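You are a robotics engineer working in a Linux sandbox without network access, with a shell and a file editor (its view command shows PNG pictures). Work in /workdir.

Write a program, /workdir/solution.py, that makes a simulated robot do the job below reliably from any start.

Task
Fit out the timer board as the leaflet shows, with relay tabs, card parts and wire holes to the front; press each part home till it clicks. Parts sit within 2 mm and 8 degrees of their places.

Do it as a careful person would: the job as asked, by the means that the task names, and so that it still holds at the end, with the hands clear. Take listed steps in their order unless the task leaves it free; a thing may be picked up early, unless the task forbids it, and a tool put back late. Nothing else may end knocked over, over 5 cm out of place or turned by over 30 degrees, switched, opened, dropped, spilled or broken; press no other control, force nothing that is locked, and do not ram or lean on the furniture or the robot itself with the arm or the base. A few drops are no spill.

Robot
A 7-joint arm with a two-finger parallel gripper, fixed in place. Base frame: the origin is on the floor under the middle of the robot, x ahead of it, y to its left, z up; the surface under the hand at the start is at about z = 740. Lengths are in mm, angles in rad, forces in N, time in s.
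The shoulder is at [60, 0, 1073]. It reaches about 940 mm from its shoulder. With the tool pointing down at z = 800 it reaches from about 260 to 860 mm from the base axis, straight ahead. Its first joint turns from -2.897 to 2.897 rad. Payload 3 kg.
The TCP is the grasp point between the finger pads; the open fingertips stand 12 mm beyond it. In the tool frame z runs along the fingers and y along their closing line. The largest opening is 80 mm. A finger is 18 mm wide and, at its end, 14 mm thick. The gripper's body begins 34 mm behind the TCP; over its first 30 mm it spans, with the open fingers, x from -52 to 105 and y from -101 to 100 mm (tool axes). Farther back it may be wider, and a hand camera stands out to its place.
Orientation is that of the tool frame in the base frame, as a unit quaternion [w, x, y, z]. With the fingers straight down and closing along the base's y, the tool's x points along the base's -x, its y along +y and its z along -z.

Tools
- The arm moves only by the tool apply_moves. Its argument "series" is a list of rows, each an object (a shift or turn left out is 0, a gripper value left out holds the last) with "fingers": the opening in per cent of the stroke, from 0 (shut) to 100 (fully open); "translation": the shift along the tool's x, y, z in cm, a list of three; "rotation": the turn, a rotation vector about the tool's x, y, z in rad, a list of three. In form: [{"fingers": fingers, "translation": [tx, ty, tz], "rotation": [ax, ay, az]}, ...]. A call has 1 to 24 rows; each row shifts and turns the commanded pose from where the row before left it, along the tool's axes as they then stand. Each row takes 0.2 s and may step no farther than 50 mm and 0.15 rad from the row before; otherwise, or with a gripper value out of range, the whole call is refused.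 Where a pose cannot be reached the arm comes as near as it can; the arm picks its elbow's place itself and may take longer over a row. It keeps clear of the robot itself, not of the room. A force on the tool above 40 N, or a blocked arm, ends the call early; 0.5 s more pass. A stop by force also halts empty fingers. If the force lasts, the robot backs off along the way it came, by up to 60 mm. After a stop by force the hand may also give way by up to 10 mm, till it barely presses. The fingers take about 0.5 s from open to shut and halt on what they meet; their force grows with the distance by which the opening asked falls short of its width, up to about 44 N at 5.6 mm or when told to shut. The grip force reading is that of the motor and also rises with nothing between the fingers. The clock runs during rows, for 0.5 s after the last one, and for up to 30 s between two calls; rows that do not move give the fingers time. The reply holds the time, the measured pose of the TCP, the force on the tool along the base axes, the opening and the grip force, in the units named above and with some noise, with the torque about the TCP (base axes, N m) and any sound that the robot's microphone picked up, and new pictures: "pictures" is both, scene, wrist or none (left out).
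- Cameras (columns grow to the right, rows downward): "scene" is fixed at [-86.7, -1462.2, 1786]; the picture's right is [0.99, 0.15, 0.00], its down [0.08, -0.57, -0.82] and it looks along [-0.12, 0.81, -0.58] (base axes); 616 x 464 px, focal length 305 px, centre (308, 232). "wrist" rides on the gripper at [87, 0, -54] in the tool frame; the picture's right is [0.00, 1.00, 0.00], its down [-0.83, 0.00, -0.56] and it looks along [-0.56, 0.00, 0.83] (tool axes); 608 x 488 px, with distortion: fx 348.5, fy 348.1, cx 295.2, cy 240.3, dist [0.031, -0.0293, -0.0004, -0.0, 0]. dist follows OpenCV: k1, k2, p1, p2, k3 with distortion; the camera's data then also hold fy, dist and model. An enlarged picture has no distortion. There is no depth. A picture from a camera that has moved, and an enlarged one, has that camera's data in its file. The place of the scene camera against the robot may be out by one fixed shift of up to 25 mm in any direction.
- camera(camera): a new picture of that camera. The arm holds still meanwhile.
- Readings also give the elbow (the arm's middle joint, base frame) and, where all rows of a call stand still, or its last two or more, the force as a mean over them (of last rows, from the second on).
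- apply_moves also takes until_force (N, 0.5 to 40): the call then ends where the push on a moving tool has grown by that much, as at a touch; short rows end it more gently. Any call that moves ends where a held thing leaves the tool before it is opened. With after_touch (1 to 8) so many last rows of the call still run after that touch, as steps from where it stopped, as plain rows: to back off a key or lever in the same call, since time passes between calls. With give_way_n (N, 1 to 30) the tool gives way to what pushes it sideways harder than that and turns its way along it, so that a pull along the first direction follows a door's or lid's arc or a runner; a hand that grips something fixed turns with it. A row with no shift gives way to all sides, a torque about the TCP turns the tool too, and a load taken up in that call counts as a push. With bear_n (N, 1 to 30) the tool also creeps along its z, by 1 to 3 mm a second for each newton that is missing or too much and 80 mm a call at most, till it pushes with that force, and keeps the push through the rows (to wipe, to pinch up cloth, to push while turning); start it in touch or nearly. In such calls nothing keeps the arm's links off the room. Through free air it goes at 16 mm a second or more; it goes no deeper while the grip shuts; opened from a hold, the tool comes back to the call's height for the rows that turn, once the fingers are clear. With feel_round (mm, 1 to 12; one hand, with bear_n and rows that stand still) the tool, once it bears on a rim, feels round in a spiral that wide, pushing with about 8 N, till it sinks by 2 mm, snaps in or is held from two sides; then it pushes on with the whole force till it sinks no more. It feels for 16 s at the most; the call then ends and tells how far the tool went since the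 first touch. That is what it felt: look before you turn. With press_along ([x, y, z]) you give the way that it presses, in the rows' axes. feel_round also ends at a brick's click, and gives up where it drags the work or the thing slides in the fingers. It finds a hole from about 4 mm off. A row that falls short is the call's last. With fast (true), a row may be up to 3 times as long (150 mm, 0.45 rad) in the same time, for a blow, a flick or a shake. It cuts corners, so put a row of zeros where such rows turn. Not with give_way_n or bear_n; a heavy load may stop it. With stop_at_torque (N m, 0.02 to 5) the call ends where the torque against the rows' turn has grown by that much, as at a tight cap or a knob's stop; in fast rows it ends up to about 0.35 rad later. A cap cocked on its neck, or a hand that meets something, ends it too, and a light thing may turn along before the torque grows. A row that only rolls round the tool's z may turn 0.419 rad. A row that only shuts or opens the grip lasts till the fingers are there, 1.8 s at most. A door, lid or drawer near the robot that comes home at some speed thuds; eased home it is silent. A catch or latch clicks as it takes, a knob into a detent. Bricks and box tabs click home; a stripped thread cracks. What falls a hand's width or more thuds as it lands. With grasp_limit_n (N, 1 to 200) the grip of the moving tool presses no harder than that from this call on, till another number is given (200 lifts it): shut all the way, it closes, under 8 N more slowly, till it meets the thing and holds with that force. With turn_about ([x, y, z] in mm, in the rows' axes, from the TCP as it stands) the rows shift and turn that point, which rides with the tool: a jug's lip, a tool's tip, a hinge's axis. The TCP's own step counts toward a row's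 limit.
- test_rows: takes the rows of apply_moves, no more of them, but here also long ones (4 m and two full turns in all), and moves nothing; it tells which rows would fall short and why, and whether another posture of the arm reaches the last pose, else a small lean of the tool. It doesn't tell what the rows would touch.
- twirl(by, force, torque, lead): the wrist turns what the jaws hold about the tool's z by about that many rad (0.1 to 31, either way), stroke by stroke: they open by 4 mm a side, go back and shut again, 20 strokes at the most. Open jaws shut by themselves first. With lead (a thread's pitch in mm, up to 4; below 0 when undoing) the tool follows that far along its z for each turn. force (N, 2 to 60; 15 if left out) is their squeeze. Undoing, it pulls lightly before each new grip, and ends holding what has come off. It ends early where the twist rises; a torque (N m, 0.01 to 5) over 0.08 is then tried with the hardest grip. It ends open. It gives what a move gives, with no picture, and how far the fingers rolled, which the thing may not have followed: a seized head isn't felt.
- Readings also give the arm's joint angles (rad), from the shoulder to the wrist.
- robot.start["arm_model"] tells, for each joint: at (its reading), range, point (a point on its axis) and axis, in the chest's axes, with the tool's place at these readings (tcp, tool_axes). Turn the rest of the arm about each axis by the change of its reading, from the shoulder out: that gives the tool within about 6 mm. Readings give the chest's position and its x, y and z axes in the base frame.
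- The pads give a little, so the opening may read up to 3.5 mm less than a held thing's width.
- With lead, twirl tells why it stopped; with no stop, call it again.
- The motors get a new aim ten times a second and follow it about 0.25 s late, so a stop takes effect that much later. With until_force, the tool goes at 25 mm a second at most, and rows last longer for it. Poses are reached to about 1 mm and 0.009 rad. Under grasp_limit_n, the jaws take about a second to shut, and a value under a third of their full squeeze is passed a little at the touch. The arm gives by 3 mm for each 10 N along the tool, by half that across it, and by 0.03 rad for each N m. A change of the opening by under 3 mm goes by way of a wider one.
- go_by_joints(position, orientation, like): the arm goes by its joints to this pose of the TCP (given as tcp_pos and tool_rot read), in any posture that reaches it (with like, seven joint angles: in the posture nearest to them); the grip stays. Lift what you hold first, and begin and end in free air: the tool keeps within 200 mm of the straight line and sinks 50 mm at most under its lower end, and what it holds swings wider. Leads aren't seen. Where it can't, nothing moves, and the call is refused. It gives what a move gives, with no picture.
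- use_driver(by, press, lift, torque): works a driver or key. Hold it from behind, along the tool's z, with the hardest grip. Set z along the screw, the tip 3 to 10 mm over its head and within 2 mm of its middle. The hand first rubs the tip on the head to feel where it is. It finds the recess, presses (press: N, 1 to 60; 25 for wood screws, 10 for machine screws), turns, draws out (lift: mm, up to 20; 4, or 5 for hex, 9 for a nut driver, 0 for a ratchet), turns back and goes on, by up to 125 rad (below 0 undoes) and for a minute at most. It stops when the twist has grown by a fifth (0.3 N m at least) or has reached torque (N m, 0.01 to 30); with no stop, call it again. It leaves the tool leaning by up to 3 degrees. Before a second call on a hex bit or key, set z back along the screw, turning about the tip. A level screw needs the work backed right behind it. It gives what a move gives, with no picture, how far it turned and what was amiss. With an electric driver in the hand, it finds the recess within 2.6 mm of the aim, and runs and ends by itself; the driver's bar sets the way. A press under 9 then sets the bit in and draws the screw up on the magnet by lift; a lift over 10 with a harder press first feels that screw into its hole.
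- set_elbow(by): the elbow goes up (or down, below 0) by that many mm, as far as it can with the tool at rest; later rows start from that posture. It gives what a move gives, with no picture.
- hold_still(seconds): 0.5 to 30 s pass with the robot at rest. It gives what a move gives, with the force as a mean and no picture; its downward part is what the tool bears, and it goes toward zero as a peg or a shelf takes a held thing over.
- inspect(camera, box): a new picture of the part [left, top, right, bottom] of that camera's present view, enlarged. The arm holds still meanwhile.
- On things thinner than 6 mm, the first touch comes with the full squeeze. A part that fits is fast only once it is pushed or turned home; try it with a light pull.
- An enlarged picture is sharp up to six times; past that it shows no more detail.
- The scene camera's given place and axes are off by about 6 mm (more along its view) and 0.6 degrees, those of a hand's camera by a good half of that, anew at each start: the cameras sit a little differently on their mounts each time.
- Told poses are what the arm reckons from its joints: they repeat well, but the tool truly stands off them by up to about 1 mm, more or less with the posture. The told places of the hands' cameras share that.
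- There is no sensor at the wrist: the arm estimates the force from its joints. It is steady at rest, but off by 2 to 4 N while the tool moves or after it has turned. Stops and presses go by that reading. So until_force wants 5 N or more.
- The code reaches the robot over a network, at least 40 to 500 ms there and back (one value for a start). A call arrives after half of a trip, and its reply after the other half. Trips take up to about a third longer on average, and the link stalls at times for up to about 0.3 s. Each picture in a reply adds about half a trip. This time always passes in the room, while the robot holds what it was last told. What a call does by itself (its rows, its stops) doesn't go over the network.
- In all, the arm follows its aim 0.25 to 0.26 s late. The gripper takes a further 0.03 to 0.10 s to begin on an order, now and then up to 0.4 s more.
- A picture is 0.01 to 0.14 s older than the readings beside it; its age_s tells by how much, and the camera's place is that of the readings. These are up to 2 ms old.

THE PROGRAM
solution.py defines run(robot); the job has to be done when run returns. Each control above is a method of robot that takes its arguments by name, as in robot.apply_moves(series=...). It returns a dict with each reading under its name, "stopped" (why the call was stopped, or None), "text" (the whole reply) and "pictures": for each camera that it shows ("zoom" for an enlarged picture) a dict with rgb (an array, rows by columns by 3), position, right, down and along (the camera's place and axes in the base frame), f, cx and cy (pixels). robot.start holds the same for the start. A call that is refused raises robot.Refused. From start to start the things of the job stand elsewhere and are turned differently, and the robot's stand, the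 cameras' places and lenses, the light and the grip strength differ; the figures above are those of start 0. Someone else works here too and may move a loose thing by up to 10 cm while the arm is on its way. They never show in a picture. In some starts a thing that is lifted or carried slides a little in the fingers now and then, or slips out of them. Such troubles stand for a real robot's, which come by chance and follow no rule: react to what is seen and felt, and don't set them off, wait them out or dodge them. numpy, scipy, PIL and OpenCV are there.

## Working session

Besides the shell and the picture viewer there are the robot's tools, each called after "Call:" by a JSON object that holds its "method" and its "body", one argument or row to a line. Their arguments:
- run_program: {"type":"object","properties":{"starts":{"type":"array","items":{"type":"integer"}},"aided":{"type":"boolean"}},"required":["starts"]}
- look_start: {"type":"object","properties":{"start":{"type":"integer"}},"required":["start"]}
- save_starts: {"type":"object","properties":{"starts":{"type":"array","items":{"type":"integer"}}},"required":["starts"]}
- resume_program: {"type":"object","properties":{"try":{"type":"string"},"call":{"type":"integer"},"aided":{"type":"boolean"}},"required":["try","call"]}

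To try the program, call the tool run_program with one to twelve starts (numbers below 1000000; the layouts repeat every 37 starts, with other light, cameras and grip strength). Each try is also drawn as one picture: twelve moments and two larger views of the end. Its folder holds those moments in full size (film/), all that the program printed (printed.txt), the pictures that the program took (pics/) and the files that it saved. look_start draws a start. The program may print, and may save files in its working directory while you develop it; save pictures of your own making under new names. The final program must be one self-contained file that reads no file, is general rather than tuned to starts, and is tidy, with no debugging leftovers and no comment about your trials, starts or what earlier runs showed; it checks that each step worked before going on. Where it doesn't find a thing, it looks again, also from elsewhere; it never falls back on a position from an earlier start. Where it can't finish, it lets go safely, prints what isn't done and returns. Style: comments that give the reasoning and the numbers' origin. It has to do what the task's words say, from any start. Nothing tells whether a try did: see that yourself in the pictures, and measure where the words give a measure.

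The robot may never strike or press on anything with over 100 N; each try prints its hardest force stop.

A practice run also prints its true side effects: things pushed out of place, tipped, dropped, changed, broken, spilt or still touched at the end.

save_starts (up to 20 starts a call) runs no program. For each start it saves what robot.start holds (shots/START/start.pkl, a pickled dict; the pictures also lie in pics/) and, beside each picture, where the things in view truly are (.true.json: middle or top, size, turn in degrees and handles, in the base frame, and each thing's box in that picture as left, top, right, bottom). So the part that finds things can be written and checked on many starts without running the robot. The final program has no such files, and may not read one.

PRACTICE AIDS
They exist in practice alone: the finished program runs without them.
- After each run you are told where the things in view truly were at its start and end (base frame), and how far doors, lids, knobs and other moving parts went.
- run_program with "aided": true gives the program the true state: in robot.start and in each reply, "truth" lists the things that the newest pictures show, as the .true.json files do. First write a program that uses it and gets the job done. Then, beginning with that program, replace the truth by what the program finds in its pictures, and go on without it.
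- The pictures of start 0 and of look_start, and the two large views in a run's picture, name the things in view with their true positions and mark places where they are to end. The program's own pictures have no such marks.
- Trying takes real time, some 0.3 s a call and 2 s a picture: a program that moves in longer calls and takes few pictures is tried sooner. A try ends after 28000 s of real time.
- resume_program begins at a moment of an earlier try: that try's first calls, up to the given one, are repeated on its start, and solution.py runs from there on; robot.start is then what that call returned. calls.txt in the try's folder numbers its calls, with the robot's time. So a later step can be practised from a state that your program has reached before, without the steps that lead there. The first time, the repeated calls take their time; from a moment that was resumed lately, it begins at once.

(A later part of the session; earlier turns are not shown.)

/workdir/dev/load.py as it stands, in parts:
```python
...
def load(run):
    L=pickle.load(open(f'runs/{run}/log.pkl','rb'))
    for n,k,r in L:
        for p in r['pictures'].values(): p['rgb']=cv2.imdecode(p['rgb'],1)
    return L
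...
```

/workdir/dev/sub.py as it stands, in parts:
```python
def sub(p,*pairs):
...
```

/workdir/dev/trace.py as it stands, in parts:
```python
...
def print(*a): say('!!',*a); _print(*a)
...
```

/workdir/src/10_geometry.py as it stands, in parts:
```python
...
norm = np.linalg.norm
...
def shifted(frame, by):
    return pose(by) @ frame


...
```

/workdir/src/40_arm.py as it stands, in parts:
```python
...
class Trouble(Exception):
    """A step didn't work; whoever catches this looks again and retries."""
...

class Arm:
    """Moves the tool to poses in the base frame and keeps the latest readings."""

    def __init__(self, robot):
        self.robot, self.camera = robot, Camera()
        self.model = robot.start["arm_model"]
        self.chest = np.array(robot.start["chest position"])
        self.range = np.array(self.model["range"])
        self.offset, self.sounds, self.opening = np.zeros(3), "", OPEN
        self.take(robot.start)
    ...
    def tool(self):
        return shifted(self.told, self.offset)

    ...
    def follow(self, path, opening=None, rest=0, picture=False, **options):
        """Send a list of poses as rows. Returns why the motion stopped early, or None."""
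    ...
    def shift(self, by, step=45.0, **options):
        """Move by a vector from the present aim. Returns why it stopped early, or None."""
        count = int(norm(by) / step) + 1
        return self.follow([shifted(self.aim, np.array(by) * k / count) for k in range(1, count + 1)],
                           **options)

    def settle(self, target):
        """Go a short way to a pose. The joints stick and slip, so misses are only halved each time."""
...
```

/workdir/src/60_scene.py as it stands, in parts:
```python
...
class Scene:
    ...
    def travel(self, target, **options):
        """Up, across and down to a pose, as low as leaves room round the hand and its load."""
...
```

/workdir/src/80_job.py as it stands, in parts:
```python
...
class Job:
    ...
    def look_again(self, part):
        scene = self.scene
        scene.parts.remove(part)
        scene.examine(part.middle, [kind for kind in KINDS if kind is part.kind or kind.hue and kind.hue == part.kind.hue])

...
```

```bash
cd /workdir && cat src/80_job.py; cat dev/rec.py dev/trace.py dev/sum.py
```

```text
# ---------------------------------------------------------------------------------------------
# The job
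# ---------------------------------------------------------------------------------------------
class Job:
    def __init__(self, arm):
        self.arm, self.scene, self.surveys, self.grip = arm, None, 0, None

    def get_bearings(self):
        self.scene = Scene(self.arm)
        self.scene.get_bearings()

    def fit_part(self, steps):
        """Do the first of the steps left. Each round acts on what is seen then, whatever went before."""
        scene, name = self.scene, steps[0][0].name
        troubles, troubled, self.surveys = 0, False, 0
        for _ in range(24):
            tool = None
            try:
                if troubled:
                    self.free_hand()
                    # A part that is lost must be found first, and something may have been put in the way.
                    if troubles % 2 == 0 or any(scene.missing(kind) for kind, _ in steps):
                        scene.take_stock(scene.survey(troubles - 1))
                    troubled = False
                move = self.next_move(steps)
                if move is None:
                    break
                tool = move.start @ move.grip.tool
                self.pick(move)
                tool = move.end @ move.grip.tool
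                if move.final:
                    return self.press_home(move.end)
                self.set_down(move.end)
            except Trouble as trouble:
                print(f"{name}: {trouble}")
                troubles, troubled = troubles + 1, True
                if tool is not None:
                    scene.mishaps.append(tool)
                if troubles == 9:
                    break
        raise Trouble(f"the {name} couldn't be found, taken or pressed home")

    def next_move(self, steps):
        """What to move next: the step's part or one that has to make way. Looks round if need be."""
        scene, (kind, seat) = self.scene, steps[0]
        goal = scene.board @ pose(seat)
        move = plan_ahead(scene, steps)
        while move is None:
            wanted = sorted(scene.loose(kind), key=lambda part: norm(part.frame - goal))
            for planner, part in itertools.product((plan, plan_fetching, plan_clearing), wanted):
                move = move or planner(scene, part, goal)
            if move or self.surveys == 4:
                break
            scene.parts = [part for part in scene.parts if part not in wanted]
            scene.take_stock(scene.survey(self.surveys))
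            self.surveys += 1
        return move

    # -- picking

    def pick(self, move):
        arm, scene, part, grip = self.arm, self.scene, move.part, move.grip
        part.frame, self.grip = move.start, grip
        scene.travel(shifted(part.frame @ grip.tool, 30 * Z), opening=grip.opening)
        # A last look, from the posture of the grasp: the part may have been moved meanwhile.
        shot = arm.zoom(part.middle, part.kind.size + 30)
        share, frame = refine([shot], part.kind, part.frame, [1.5, 1.5, 0.3, 0.01, 0.01, 0.05],
                              (2, 1, 0.5, 0.6), scene.around(part.middle, [part]))
        if share < 0.45 or norm(carry(frame, part.kind.middle) - part.middle) > 4:
            self.look_again(part)
            raise Trouble("it isn't where it was")
        part.frame = frame
        tool = frame @ grip.tool
        arm.settle(shifted(tool, 20 * Z))
        if arm.shift(-20 * Z, step=3, until_force=8, rest=1) and arm.tool[2, 3] > tool[2, 3] + 1.5:
            arm.shift(30 * Z)
            self.look_again(part)
            raise Trouble("the hand met something on its way down")
        arm.settle(tool)
        if grip.deeper and move.route is None:
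            arm.shift(-grip.deeper * Z, step=1, rest=1)
        arm.follow([], opening=0, rest=1)
        if not self.holds():
            arm.follow([], opening=grip.opening, rest=1)
            arm.shift(30 * Z, step=8)
            self.look_again(part)
            raise Trouble("the fingers didn't close on it squarely")
        # The pads centre and square the part; only its place along their faces stays as it was.
        miss = (inv(arm.tool) @ tool)[:3, 3]
        scene.held, scene.in_hand = part, shifted(inv(grip.tool), miss * (1, 0, 1))
        free = move.route is None or self.slide(move.route)
        if not free or arm.shift(20 * Z, step=4, until_force=25) or not self.holds():
            self.let_go()
            self.look_again(part)
            raise Trouble("it didn't come up with the hand")

    def slide(self, route):
        """Draw the held pin along a route. Returns whether it got to the end.

        It takes up to 17 N to slide, and the arm yields 0.35 mm to each N. So each step aims that
        far ahead of where the hand is, and 3 mm more, in the direction that the route goes on.
        """
        arm, reached = self.arm, [-9] * 4
        while self.holds():
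            here = arm.tool[:3, 3]
            reached.append(norm(route - here, axis=1).argmin())
            if reached[-1] > len(route) - 4 or reached[-1] < reached[-5] + 2:
                break
            way, lag = (route[min(reached[-1] + 4, len(route) - 1)] - here) * (1, 1, 0), (arm.aim[:3, 3] - here) * (1, 1, 0)
            if arm.follow([shifted(arm.aim, way / norm(way) * min(norm(lag) + 3, 10) - lag)]):
                break
        arm.shift((arm.tool - arm.aim)[:3, 3] * (1, 1, 0))
        return reached[-1] > len(route) - 4

    def holds(self):
        """The pads give, so the opening reads 0.7 to 1.8 mm less than the width held."""
        width = self.grip.width
        return (0.4 if self.grip.rough else max(width - 2.8, 0.4)) < self.arm.gap < width + 0.5 + 3 * self.grip.rough

    def look_again(self, part):
        scene = self.scene
        scene.parts.remove(part)
        scene.examine(part.middle, [kind for kind in KINDS if kind is part.kind or kind.hue and kind.hue == part.kind.hue])

    # -- placing

    def see_in_hand(self):
        """Measure the held part's pose in the hand, where it may have slid down or swung."""
        arm, scene, kind = self.arm, self.scene, self.scene.held.kind
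        if not self.holds():
            raise Trouble("it has slipped in the fingers")
        middle = carry(scene.in_hand, kind.middle)
        centred = shifted(scene.in_hand, -carry(scene.in_hand, kind.hold[3] * Z) * Y)
        shot = arm.zoom(carry(arm.tool, middle), kind.size + 25)
        blockers, down = scene.around(carry(arm.tool, middle)), shot.tool[:3, :3].T @ -Z * (1, 0, 1)

        def match(guess, reaches):
            """The pads leave it a shift along their faces and a swing; a change has to earn its keep."""
            def place(values, _=None):
                return shot.tool @ turned_about(middle, values[3] * Y) @ shifted(guess, values[:3])
            values, share = fit([shot], kind.solids, place, [0.7, 0.5, 1, 0.03], reaches, blockers)
            seen = inv(shot.tool) @ place(values)
            shift, swung = carry(seen, kind.middle) - middle, norm(turn_vector(seen @ inv(centred)))
            doubt = min(0.02 * norm(shift), 0.05) + 0.03 * abs(np.cross(shift, down)[1]) + swung
            return share - min(doubt, 0.2), seen

        guesses = [shifted(turned_about(4 * Z, swung * Y) @ centred, slid * down)
                   for slid in np.arange(-2, 13, 2) for swung in (-0.3, -0.15, 0, 0.15, 0.3)]
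        guesses += [shifted(centred, aside * X) for aside in (-6, -4, -2, 2, 4, 6)]
        likely = sorted((match(guess, (1.2,)) for guess in guesses), key=first, reverse=True)[:4]
        share, seen = max((match(guess, (1.5, 0.8, 0.4, 0.5)) for _, guess in [(0, centred)] + likely), key=first)
        if share < 0.15:
            raise Trouble("it can't be made out in the fingers")
        scene.in_hand = seen

    def hover(self, goal):
        """Hold the part over a pose, checked by eye. Returns the tool's pose for the part to be there."""
        arm, scene = self.arm, self.scene
        for _ in range(3):
            planned = goal @ inv(scene.in_hand)
            scene.travel(shifted(planned, 22 * Z))
            if not self.grip.rough:
                self.see_in_hand()
            tool, obstacles = goal @ inv(scene.in_hand), scene.obstacles()
            if (obstacles.clearance(HAND, tool) < 1
                    or obstacles.clearance(finger_solids(self.grip.opening - 2), tool) < -1):
                raise Trouble("as it is held now, the hand would be in the way")
            if norm(turn_vector(tool @ inv(planned))) < 0.1:
                break
        return tool

    def press_home(self, goal):
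        arm, scene, part = self.arm, self.scene, self.scene.held
        for hardest in (30, 36):
            tool = self.hover(goal)
            # The arm's own error varies by up to 1 mm with its posture; the board as seen from here shows it.
            blockers = [solid for other in scene.parts if other is not part for solid in other.solids]
            blockers += moved(part.kind.solids, arm.tool @ scene.in_hand)
            here = pose(goal[:3, 3])
            values, share = fit([arm.look()], moved(BOARD, inv(here) @ scene.board), lambda v, _: nudged(here, v),
                                [0.7, 0.7, 0.5, 0.002, 0.002, 0.003], (1.5, 1, 0.6, 0.6), blockers)
            tool = shifted(tool, values[:3] * (share > 0.3))
            arm.settle(shifted(tool, 13 * Z))
            arm.sounds = ""
            # The catches give at 10 to 20 N, and the arm yields 1 mm to each 2 N. A harder push
            # follows only where the part has gone into its socket, not where it stands on the rim.
            arm.shift(-25 * Z, step=1.2, until_force=9 if part.kind is SINK else 21)
            if part.kind is not SINK and "snap" not in arm.sounds and arm.tool[2, 3] < tool[2, 3] + 6.5:
                arm.shift(-22 * Z, step=1.2, until_force=hardest)
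            short = arm.tool[2, 3] - tool[2, 3]
            arm.shift(max(arm.tool[2, 3] - arm.aim[2, 3] - 1, 0) * Z, step=3, rest=1)
            # The heat sink has no catch: it is home once it has sunk into its 5 mm deep frame.
            if short < 2 if part.kind is SINK else "snap" in arm.sounds:
                self.let_go()
                part.frame, part.seated = goal, True
                return
            print(f"{part.kind.name}: no click, {short:.1f} mm short")
            arm.shift((22 - short) * Z, step=3)
        raise Trouble("it doesn't click home")

    def set_down(self, goal):
        arm, part = self.arm, self.scene.held
        tool = self.hover(goal)
        arm.settle(shifted(tool, 12 * Z))
        arm.shift(-13 * Z, step=1.2, until_force=6, rest=1)
        if arm.tool[2, 3] > tool[2, 3] + (10 if self.grip.rough else 5):
            arm.shift(20 * Z, step=4)
            raise Trouble("it met something as it was set down")
        self.let_go()
        self.look_again(part)

    def let_go(self):
        arm, scene = self.arm, self.scene
        if arm.gap > 0.4:
            scene.held.frame = arm.tool @ scene.in_hand
        scene.held = None
        arm.follow([], opening=self.grip.opening, rest=1)
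        arm.shift(30 * Z, step=8)

    def free_hand(self):
        """After trouble: leave what the fingers still hold on a free spot, lowered until it touches."""
        arm, scene, part = self.arm, self.scene, self.scene.held
        if part is None:
            return
        self.grip = Grip(inv(scene.in_hand), arm.gap + 1, rough=self.grip.rough)
        if arm.gap > 0.4:
            try:
                _, goal = cheapest_rest(scene, part, [self.grip], np.zeros(1))
                if goal is not None:
                    return self.set_down(goal)
            except Trouble as trouble:
                print(f"{part.kind.name}: {trouble}")
        if scene.held is None:
            return
        if arm.gap > 0.4:
            spot = carry(scene.board, free_spots(scene, scene.obstacles(), arm.tool[:3, 3])[0])
            scene.travel(pose(spot + 75 * Z, tool_rotation(heading_of(scene.board) + np.pi)))
            arm.shift(-65 * Z, step=3, until_force=6)
            self.let_go()
            self.look_again(part)
        else:
            scene.parts.remove(part)
            scene.held = None
            arm.follow([], opening=OPEN / 2, rest=1)

    def withdraw(self):
        """Hand empty, open, and well above the board."""
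        self.free_hand()
        self.scene.look_at((0, -40, 35), 0, 0.2, 350)


def persist(action):
    """Try something up to three times."""
    for _ in range(2):
        try:
            return action()
        except Trouble as trouble:
            print(f"Trying again: {trouble}")
    return action()


def run(robot):
    job, steps = Job(Arm(robot)), list(STEPS)
    try:
        persist(job.get_bearings)
        while steps:
            job.fit_part(steps)
            steps.pop(0)
        print("All parts are fitted.")
    except (Trouble, robot.Refused) as trouble:
        print(f"Stopped: {trouble}. Not fitted: {', '.join(kind.name for kind, _ in steps)}.")
    try:
        if job.scene:
            persist(job.withdraw)
    except (Trouble, robot.Refused) as trouble:
        print(f"The hand couldn't be withdrawn: {trouble}.")
import pickle as _pickle, time as _time
class Recorder:
    def __init__(s,robot): s._r=robot; s.start=robot.start; s.Refused=robot.Refused; s.log=[('start',{},s._pack(robot.start))]; s.tag=None
    def _pack(s,r):
        r=dict(r); r['pictures']={k:{**p,'rgb':cv2.imencode('.jpg',np.ascontiguousarray(p['rgb']),[cv2.IMWRITE_JPEG_QUALITY,97,cv2.IMWRITE_JPEG_SAMPLING_FACTOR,cv2.IMWRITE_JPEG_SAMPLING_FACTOR_444])[1]} for k,p in (r.get('pictures') or {}).items() if k!='scene'}
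        r['tag']=getattr(s,'__dict__').get('tag'); return r
    def __getattr__(s,n):
        def f(**k):
            r=getattr(s._r,n)(**k); s.log.append((n,k,s._pack(r))); return r
        return f
    def save(s): _pickle.dump(s.log,open('log.pkl','wb'))


np.set_printoptions(suppress=True,linewidth=170,precision=1)
_T=[]; _R=[None]
def say(*a):
    _T.append(f"[{len(_R[0].log)-1}] "+' '.join(str(x) for x in a)); open('trace.txt','a').write(_T[-1]+'\n')
def _wrap(cls,name,tag=None,after=None):
    f=getattr(cls,name) if cls else globals()[name]
    def g(*a,**k):
        old=_R[0].tag
        if tag: _R[0].tag=tag(*a,**k) if callable(tag) else tag
        t=_time.process_time()
        try: r=f(*a,**k)
        finally: _R[0].tag=old
        if after: after(r,_time.process_time()-t,*a,**k)
        return r
    if cls: setattr(cls,name,g)
    else: globals()[name]=g
_S=[None]
def _b(F): return carry(inv(_S[0].board),F)
def _d(F): G=inv(_S[0].board)@F; return f"{G[:3,3]} yaw {np.degrees(heading_of(G)):.0f} tilt {np.degrees(angle_between(G[:3,2],Z)):.0f}"
def _t(F): G=inv(_S[0].board)@F; h,l=heading_and_lean(F); return f"h {np.degrees(wrap(h-heading_of(_S[0].board))):.0f} lean {np.degrees(norm(l)):.0f}"
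_wrap(Scene,'__init__',after=lambda r,t,s,a:_S.__setitem__(0,s))
_wrap(Scene,'get_bearings','cal',after=lambda r,t,s:say('bearings',s.board[:3,3],'leaflet',_d(s.leaflet),'parts',len(s.parts),'missing',[k.name for k in KINDS if s.missing(k)],f'cpu {t:.0f}'))
def _dump(r,t,s): _pickle.dump(dict(board=s.board,leaflet=s.leaflet,parts=[(p.kind.name,p.frame) for p in s.parts],camera=s.arm.camera.__dict__),open('scene.pkl','wb'))
_wrap(Scene,'get_bearings',after=_dump)
_wrap(Scene,'survey','survey')
_last=[0]
_wrap(Scene,'recognise',after=lambda r,t,*a:_last.__setitem__(0,_last[0]+[round(float(r[0]),2)]))
def _ex(s,spot,kinds): _last[0]=[]; return 'examine '+kinds[0].name
_wrap(Scene,'examine',_ex,after=lambda r,t,s,spot,kinds:say('examine',kinds[0].hue or kinds[0].name,_last[0],(r.kind.name+' '+_d(r.frame)) if r else f'NOTHING at {_b(spot)}'))
_wrap(Job,'next_move',after=lambda r,t,*a:say('MOVE',r.part.kind.name,f'own {r.grip.cost:.1f}'+' ROUGH'*r.grip.rough+(f' SLIDE to {_b(r.route[-1])}' if r.route is not None else ''),'final' if r.final else 'to '+_d(r.end),'w',r.grip.width,r.grip.tool[:3,3],'pick',_t(r.start@r.grip.tool),'put',_t(r.end@r.grip.tool),f'cpu {t:.0f}') if r else say('NO MOVE'))
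_fits=[]
_wrap(None,'fit',after=lambda r,t,*a,**k:_fits.append(r))
_wrap(Job,'pick',lambda s,m:'pick '+m.part.kind.name,after=lambda r,t,s,m:say('  picked',f'share {_fits[-1][1]:.2f}',_fits[-1][0][:3],'gap',s.arm.gap,'q',np.array(s.arm.reply['joint angles'])))
_wrap(Job,'slide',after=lambda r,t,s,q:say('  slid',r,_b(s.arm.tool[:3,3])))
_h=[0]; _H={}
def _ih(s): _h[0]=s.scene.in_hand; return 'hand '+s.scene.held.kind.name
_wrap(Job,'see_in_hand',after=lambda r,t,s:_H.__setitem__(len(_R[0].log)-1,(s.scene.held.kind.name,s.scene.in_hand)))
_wrap(Job,'see_in_hand',_ih,after=lambda r,t,s:say('  in hand',[round(float(f[1]),2) for f in _fits[-4:]],carry(s.scene.in_hand,s.scene.held.kind.middle)-carry(_h[0],s.scene.held.kind.middle),np.degrees(turn_vector(s.scene.in_hand@inv(_h[0])))))
def _ph(r,t,s,g):
    L=_R[0].log; j=[i for i in range(len(L)-8,len(L)) if L[i][1].get('until_force') in(9,21,30)]
    say('  HOME board',f'{_fits[-1][1]:.2f}',_fits[-1][0][:3],'pushes',len(j),f'dz {L[j[-1]][2]["tcp_pos"][2]-(g@inv(s.scene.in_hand))[2,3]:.1f}' if j else '',s.arm.sounds)
_wrap(Job,'press_home','press',after=_ph)
_fp=Job.fit_part
def _fit_part(s,steps):
    try: _fp(s,steps)
    except Trouble as e: print('GAVE UP',e); s.free_hand()
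Job.fit_part=_fit_part
_print=print
def print(*a): say('!!',*a); _print(*a)
_run=run
def run(robot):
    _R[0]=robot=Recorder(robot); t=_time.process_time()
    try: _run(robot)
    finally:
        import resource; say('cpu',round(_time.process_time()-t),'MB',resource.getrusage(0).ru_maxrss//1000); robot.save(); _pickle.dump(_H,open('hands.pkl','wb')); open('trace.txt','w').write('\n'.join(_T)+'\n')
import sys,glob,re
for f in sorted(glob.glob(f'runs/{sys.argv[1]}_*/trace.txt'),key=lambda f:int(re.search(r'start(\d+)',f)[1])):
    print('==',f.split('/')[1]); L=open(f).read().split('\n'); show=0
    for l in L:
        l=re.sub(r' +',' ',l).replace('terminal block','blk').replace('the arm stopped on its way','stop')
        if 'DROPPED' in l: show=1
        if 'HOME' in l: show=0
        if '!!' in l and 'hook' not in l and 'All parts' not in l or 'DROPPED' in l or show and ('examine' in l or 'MOVE' in l and 'final' not in l): print('  ',l[:int(sys.argv[2]) if len(sys.argv)>2 else 130])
```

```bash
cd /workdir && grep -n "met something" -B3 runs/023_start20/trace.txt | cut -c1-220 | head -40; cat dev/calls.py; grep -l "met something on its way" runs/*/trace.txt
```

```text
20-[110] examine heat sink [0.82] heat sink [ 80.2 -79.   20.2] yaw 115 tilt 28
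21-[110] MOVE heat sink own 0.4 final w 36 [-3.2  0.  22.9] pick h 110 lean 12 put h -180 lean 20 cpu 0
22-[119] examine heat sink [0.9] heat sink [ 80.4 -79.   20. ] yaw 114 tilt 28
23:[119] !! heat sink: the hand met something on its way down
24-[122] MOVE heat sink own 0.4 final w 36 [ 3.2 -0.  22.9] pick h -70 lean 12 put h -180 lean 20 cpu 0
25-[135] examine heat sink [0.33, 0.64] heat sink [ 79.4 -77.2  20.8] yaw 115 tilt 28
26:[135] !! heat sink: the hand met something on its way down
27-[135] MOVE heat sink own 0.4 final w 36 [-3.2  0.  22.9] pick h 110 lean 12 put h -180 lean 20 cpu 0
28-[147] examine heat sink [0.91] heat sink [ 80.3 -79.3  20.2] yaw 113 tilt 28
29:[147] !! heat sink: the hand met something on its way down
exec(open('dev/load.py').read())
run,a,b=sys.argv[1],int(sys.argv[2]),int(sys.argv[3])
L=pickle.load(open(f'runs/{run}/log.pkl','rb')); B=pickle.load(open(f'runs/{run}/scene.pkl','rb'))['board']
np.set_printoptions(precision=1)
for i in range(a,min(b+1,len(L))):
    n,k,r=L[i]
    if 'tcp_pos' not in r or n in('inspect','camera'): print(i,n,r['tag']); continue
    print(i,n[:5],len(k.get('series',[])),{x:y for x,y in k.items() if x not in('series','pictures')} or '',carry(inv(B),r['tcp_pos']),'F',np.array(r['force'])@B[:3,:3],'gap',r['finger_gap'],r.get('heard') or '',(r['stopped'] or '')[:70])
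runs/012_start21/trace.txt
runs/016_start21/trace.txt
runs/017_start10/trace.txt
runs/020_start20/trace.txt
runs/023_start2/trace.txt
runs/023_start20/trace.txt
```

```bash
cd /workdir && ./py dev/calls.py 023_start20 111 117; ./py dev/calls.py 023_start20 123 130;  ./py dev/calls.py 023_start20 136 143; ./py dev/calls.py 023_start20 148 160; grep -n "met something" -B3 runs/023_start2/trace.txt | cut -c1-220; ./py - <<'E'
import pickle
L=pickle.load(open('runs/023_start20/log.pkl','rb'))
for i in range(111,117):
    if L[i][2].get('stopped'): print(L[i][2]['text'])
E
```

```text
111 apply 17  [ 79.1 -86.5  72.2] F [-0.2  1.8 -0.1] gap 42.0  
112 inspect pick heat sink
113 apply 1  [ 79.5 -87.1  62. ] F [ 1.   2.5 -0.8] gap 42.0  
114 apply 8 {'until_force': 8} [ 79.2 -87.3  60.8] F [-1.4 -1.   0.8] gap 42.0  stopped in row 3: the force on the tool changed by as much as was aske
115 apply 1  [ 79.4 -87.5  90.8] F [-1.5 -0.4  0.5] gap 42.0  
116 apply 6  [  88.  -102.3  155. ] F [ 0.1 -0.1  0.6] gap 42.0  
117 inspect examine heat sink
123 apply 22  [ 78.8 -86.   72.7] F [-0.4 -1.8 -0.2] gap 42.0  
124 inspect pick heat sink
125 apply 1  [ 79.7 -86.8  61.9] F [-1.5 -2.1  2.2] gap 42.0  
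126 apply 8 {'until_force': 8} [ 79.6 -87.   61.7] F [ 0.6 -0.3  2.1] gap 42.0  stopped in row 3: the force on the tool changed by as much as was aske
127 apply 1  [ 79.3 -86.4  91. ] F [ 1.5  0.1 -1.4] gap 42.0  
128 apply 7  [ 80.8 -64.6 154.5] F [-0.   1.  -0.2] gap 42.0  
129 inspect examine heat sink
130 apply 24  [ 71.  -71.4 153.9] F [-0.   0.6  0.4] gap 42.0  
136 apply 21  [ 79.1 -84.2  72.3] F [0.9 1.3 1. ] gap 42.0  
137 inspect pick heat sink
138 apply 1  [ 79.5 -87.7  62.4] F [0.7 1.7 0.6] gap 42.0  
139 apply 1  [ 79.5 -87.7  62.4] F [0.4 1.6 0.3] gap 42.0  
140 apply 1  [ 79.7 -87.8  61.3] F [1.  1.6 1.2] gap 42.0  
141 apply 1  [ 79.6 -87.7  61.4] F [0.6 1.8 0.6] gap 42.0  
142 apply 8 {'until_force': 8} [ 79.5 -87.2  61.5] F [ 0.9 -0.6 -0.2] gap 42.0  stopped in row 3: the force on the tool changed by as much as was aske
143 apply 1  [ 79.3 -86.9  91. ] F [ 0.5 -1.1 -1.6] gap 42.0  
148 apply 13  [-314.6  -38.2  331.7] F [ 1.6  1.9 -0.1] gap 42.0  
149 apply 10  [-43.9 -36.2 330.9] F [1.3 2.5 0.5] gap 42.0  
150 apply 10  [226.1 -37.  331. ] F [1.5 1.3 0.6] gap 42.0  
151 apply 24  [137.3 -67.4 175.6] F [ 1.6 -2.3 -1.6] gap 42.0  
152 apply 18  [ 79.3 -87.6  72. ] F [-0.1 -0.9 -0.1] gap 42.0  
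153 inspect pick heat sink
154 apply 1  [ 80.  -86.   61.7] F [ 0.4 -1.6 -1.7] gap 42.0  
155 apply 1  [ 80.2 -86.1  61.7] F [-0.4 -1.1 -1.1] gap 42.0  
156 apply 1  [ 80.  -86.1  61.8] F [-0.2 -1.8 -1.2] gap 42.0  
157 apply 1  [ 79.  -86.2  61.9] F [ 0.4 -1.6 -1.2] gap 42.0  
158 apply 8 {'until_force': 8} [ 78.6 -86.6  42.3] F [-0.1  0.4  1.6] gap 42.0  
159 apply 1  [ 79.6 -86.3  42.3] F [-0.9  0.2  0.4] gap 42.0  
160 apply 1  [ 79.4 -86.4  42.2] F [-0.5 -0.1  1.4] gap 35.5  
101-[527] examine lime [0.72] long terminal block [  78.9 -129.8    5.9] yaw -90 tilt 85
102-[527] MOVE long terminal block own 1.3 to [  90.  -130.    -0.4] yaw 90 tilt 0 w 30.48 [ -0.  -10.8  21.3] pick h 180 lean 35 put h 0 lean 50 cpu 13
103-[537] examine lime [0.78] long terminal block [  78.6 -129.8    6.4] yaw -90 tilt 89
104:[537] !! long terminal block: the hand met something on its way down
clock: 305.5
tcp_pos: [564.2, 311.9, 800.7]
tool_rot: [0.096, -0.535, 0.838, -0.046]
force: [-1.7, 0.3, 0.8]
torque: [0.07, -0.07, -0.05]
finger_gap: 42.0
grip_force: 0.0
joint angles: [0.728, 0.545, -0.162, 2.175, -0.054, 0.239, -0.487]
elbow: [243.0, 145.0, 1300.9]
joints allow a turn about the tool's z of: [3.316, -3.84]
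chest position: [0.0, 0.1, 1072.9]
chest axes: [[1.0, 0.0, 0.0], [0.0, 1.0, 0.0], [0.0, 0.0, 1.0]]
stopped in row 3: the force on the tool changed by as much as was asked; the commanded pose now lies on the row's line, as far along as the tool got
```

```bash
cd /workdir && ./py - <<'E'
import pickle,numpy as np,re,glob
from scipy.spatial.transform import Rotation as R
for run in "012_start21 016_start21 017_start10 020_start20 023_start2 023_start20".split():
    L=pickle.load(open(f'runs/{run}/log.pkl','rb'))
    for i,(n,k,r) in enumerate(L):
        if k.get('until_force')==8 and r.get('stopped'):
            w,*v=r['tool_rot']; M=R.from_quat([*v,w]).as_matrix()
            print(run,i,r['tag'],'roll',round(np.degrees(np.arcsin(M[2,1])),1),r['stopped'][:16],'dz',round(r['tcp_pos'][2]-L[i-1][2]['tcp_pos'][2],1))
E
```

```text
012_start21 168 pick push pin roll 0.1 stopped in row 6 dz -9.5
012_start21 239 pick push pin roll -1.2 stopped in row 6 dz -10.2
016_start21 94 pick push pin roll -0.1 stopped in row 6 dz -10.1
017_start10 311 pick yellow relay roll 24.9 stopped in row 4 dz -4.1
020_start20 1078 pick long terminal block roll -0.6 stopped in row 3 dz 0.0
020_start20 1202 pick long terminal block roll -1.1 stopped in row 3 dz 0.0
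023_start2 532 pick long terminal block roll 0.1 stopped in row 8 dz -16.9
023_start20 114 pick heat sink roll -10.4 stopped in row 3 dz -1.2
023_start20 126 pick heat sink roll 10.2 stopped in row 3 dz -0.2
023_start20 142 pick heat sink roll -10.0 stopped in row 3 dz 0.1
```

```bash
cd /workdir && cp -r src tmp/src_023 && cat dev/sub.py && cat > /tmp/e.py <<'E'
exec(open('/workdir/dev/sub.py').read())
sub('40_arm.py',('''class Arm:
''','''def way_up(tool):
    """The steepest way up along the pads' faces: on it, open fingers pass what is between them."""
    up = Z - tool[2, 1] * tool[:3, 1]
    return up / norm(up)


class Arm:
'''))
sub('80_job.py',
('''        scene.travel(shifted(part.frame @ grip.tool, 30 * Z), opening=grip.opening)
''','''        up = way_up(part.frame @ grip.tool)
        scene.travel(shifted(part.frame @ grip.tool, 30 * up), opening=grip.opening)
'''),
('''        arm.settle(shifted(tool, 20 * Z))
        if arm.shift(-20 * Z, step=3, until_force=8, rest=1) and arm.tool[2, 3] > tool[2, 3] + 1.5:
            arm.shift(30 * Z)
''','''        arm.settle(shifted(tool, 20 * up))
        if arm.shift(-20 * up, step=3, until_force=8, rest=1) and arm.tool[2, 3] > tool[2, 3] + 1.5:
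            arm.shift(30 * up)
'''),
('''            arm.shift(30 * Z, step=8)
            self.look_again(part)
            raise Trouble("the fingers didn't''','''            arm.shift(30 * up, step=8)
            self.look_again(part)
            raise Trouble("the fingers didn't'''),
('''        arm.follow([], opening=self.grip.opening, rest=1)
        arm.shift(30 * Z, step=8)
''','''        arm.follow([], opening=self.grip.opening, rest=1)
        arm.shift(30 * way_up(arm.tool), step=8)
'''))
E
./py /tmp/e.py; for m in black ruff pyflakes flake8 pylint autopep8 yapf pycodestyle; do python3 -c "import $m" 2>/dev/null && echo have $m; done; python3 --version; for n in 100 105 110 115 120; do echo $n $(cat src/*.py | awk -v n=$n 'length>n' | wc -l); done
```

```text
def sub(p,*pairs):
    p='/workdir/src/'+p; s=open(p).read()
    for a,b in pairs:
        if isinstance(a,tuple):
            i=s.index(a[0]); j=s.index(a[1],i) if a[1] else len(s); s=s[:i]+b+s[j:]
        else:
            assert a in s,a
            s=s.replace(a,b)
    open(p,'w').write(s)
Python 3.13.15
100 149
105 76
110 32
115 11
120 3
```

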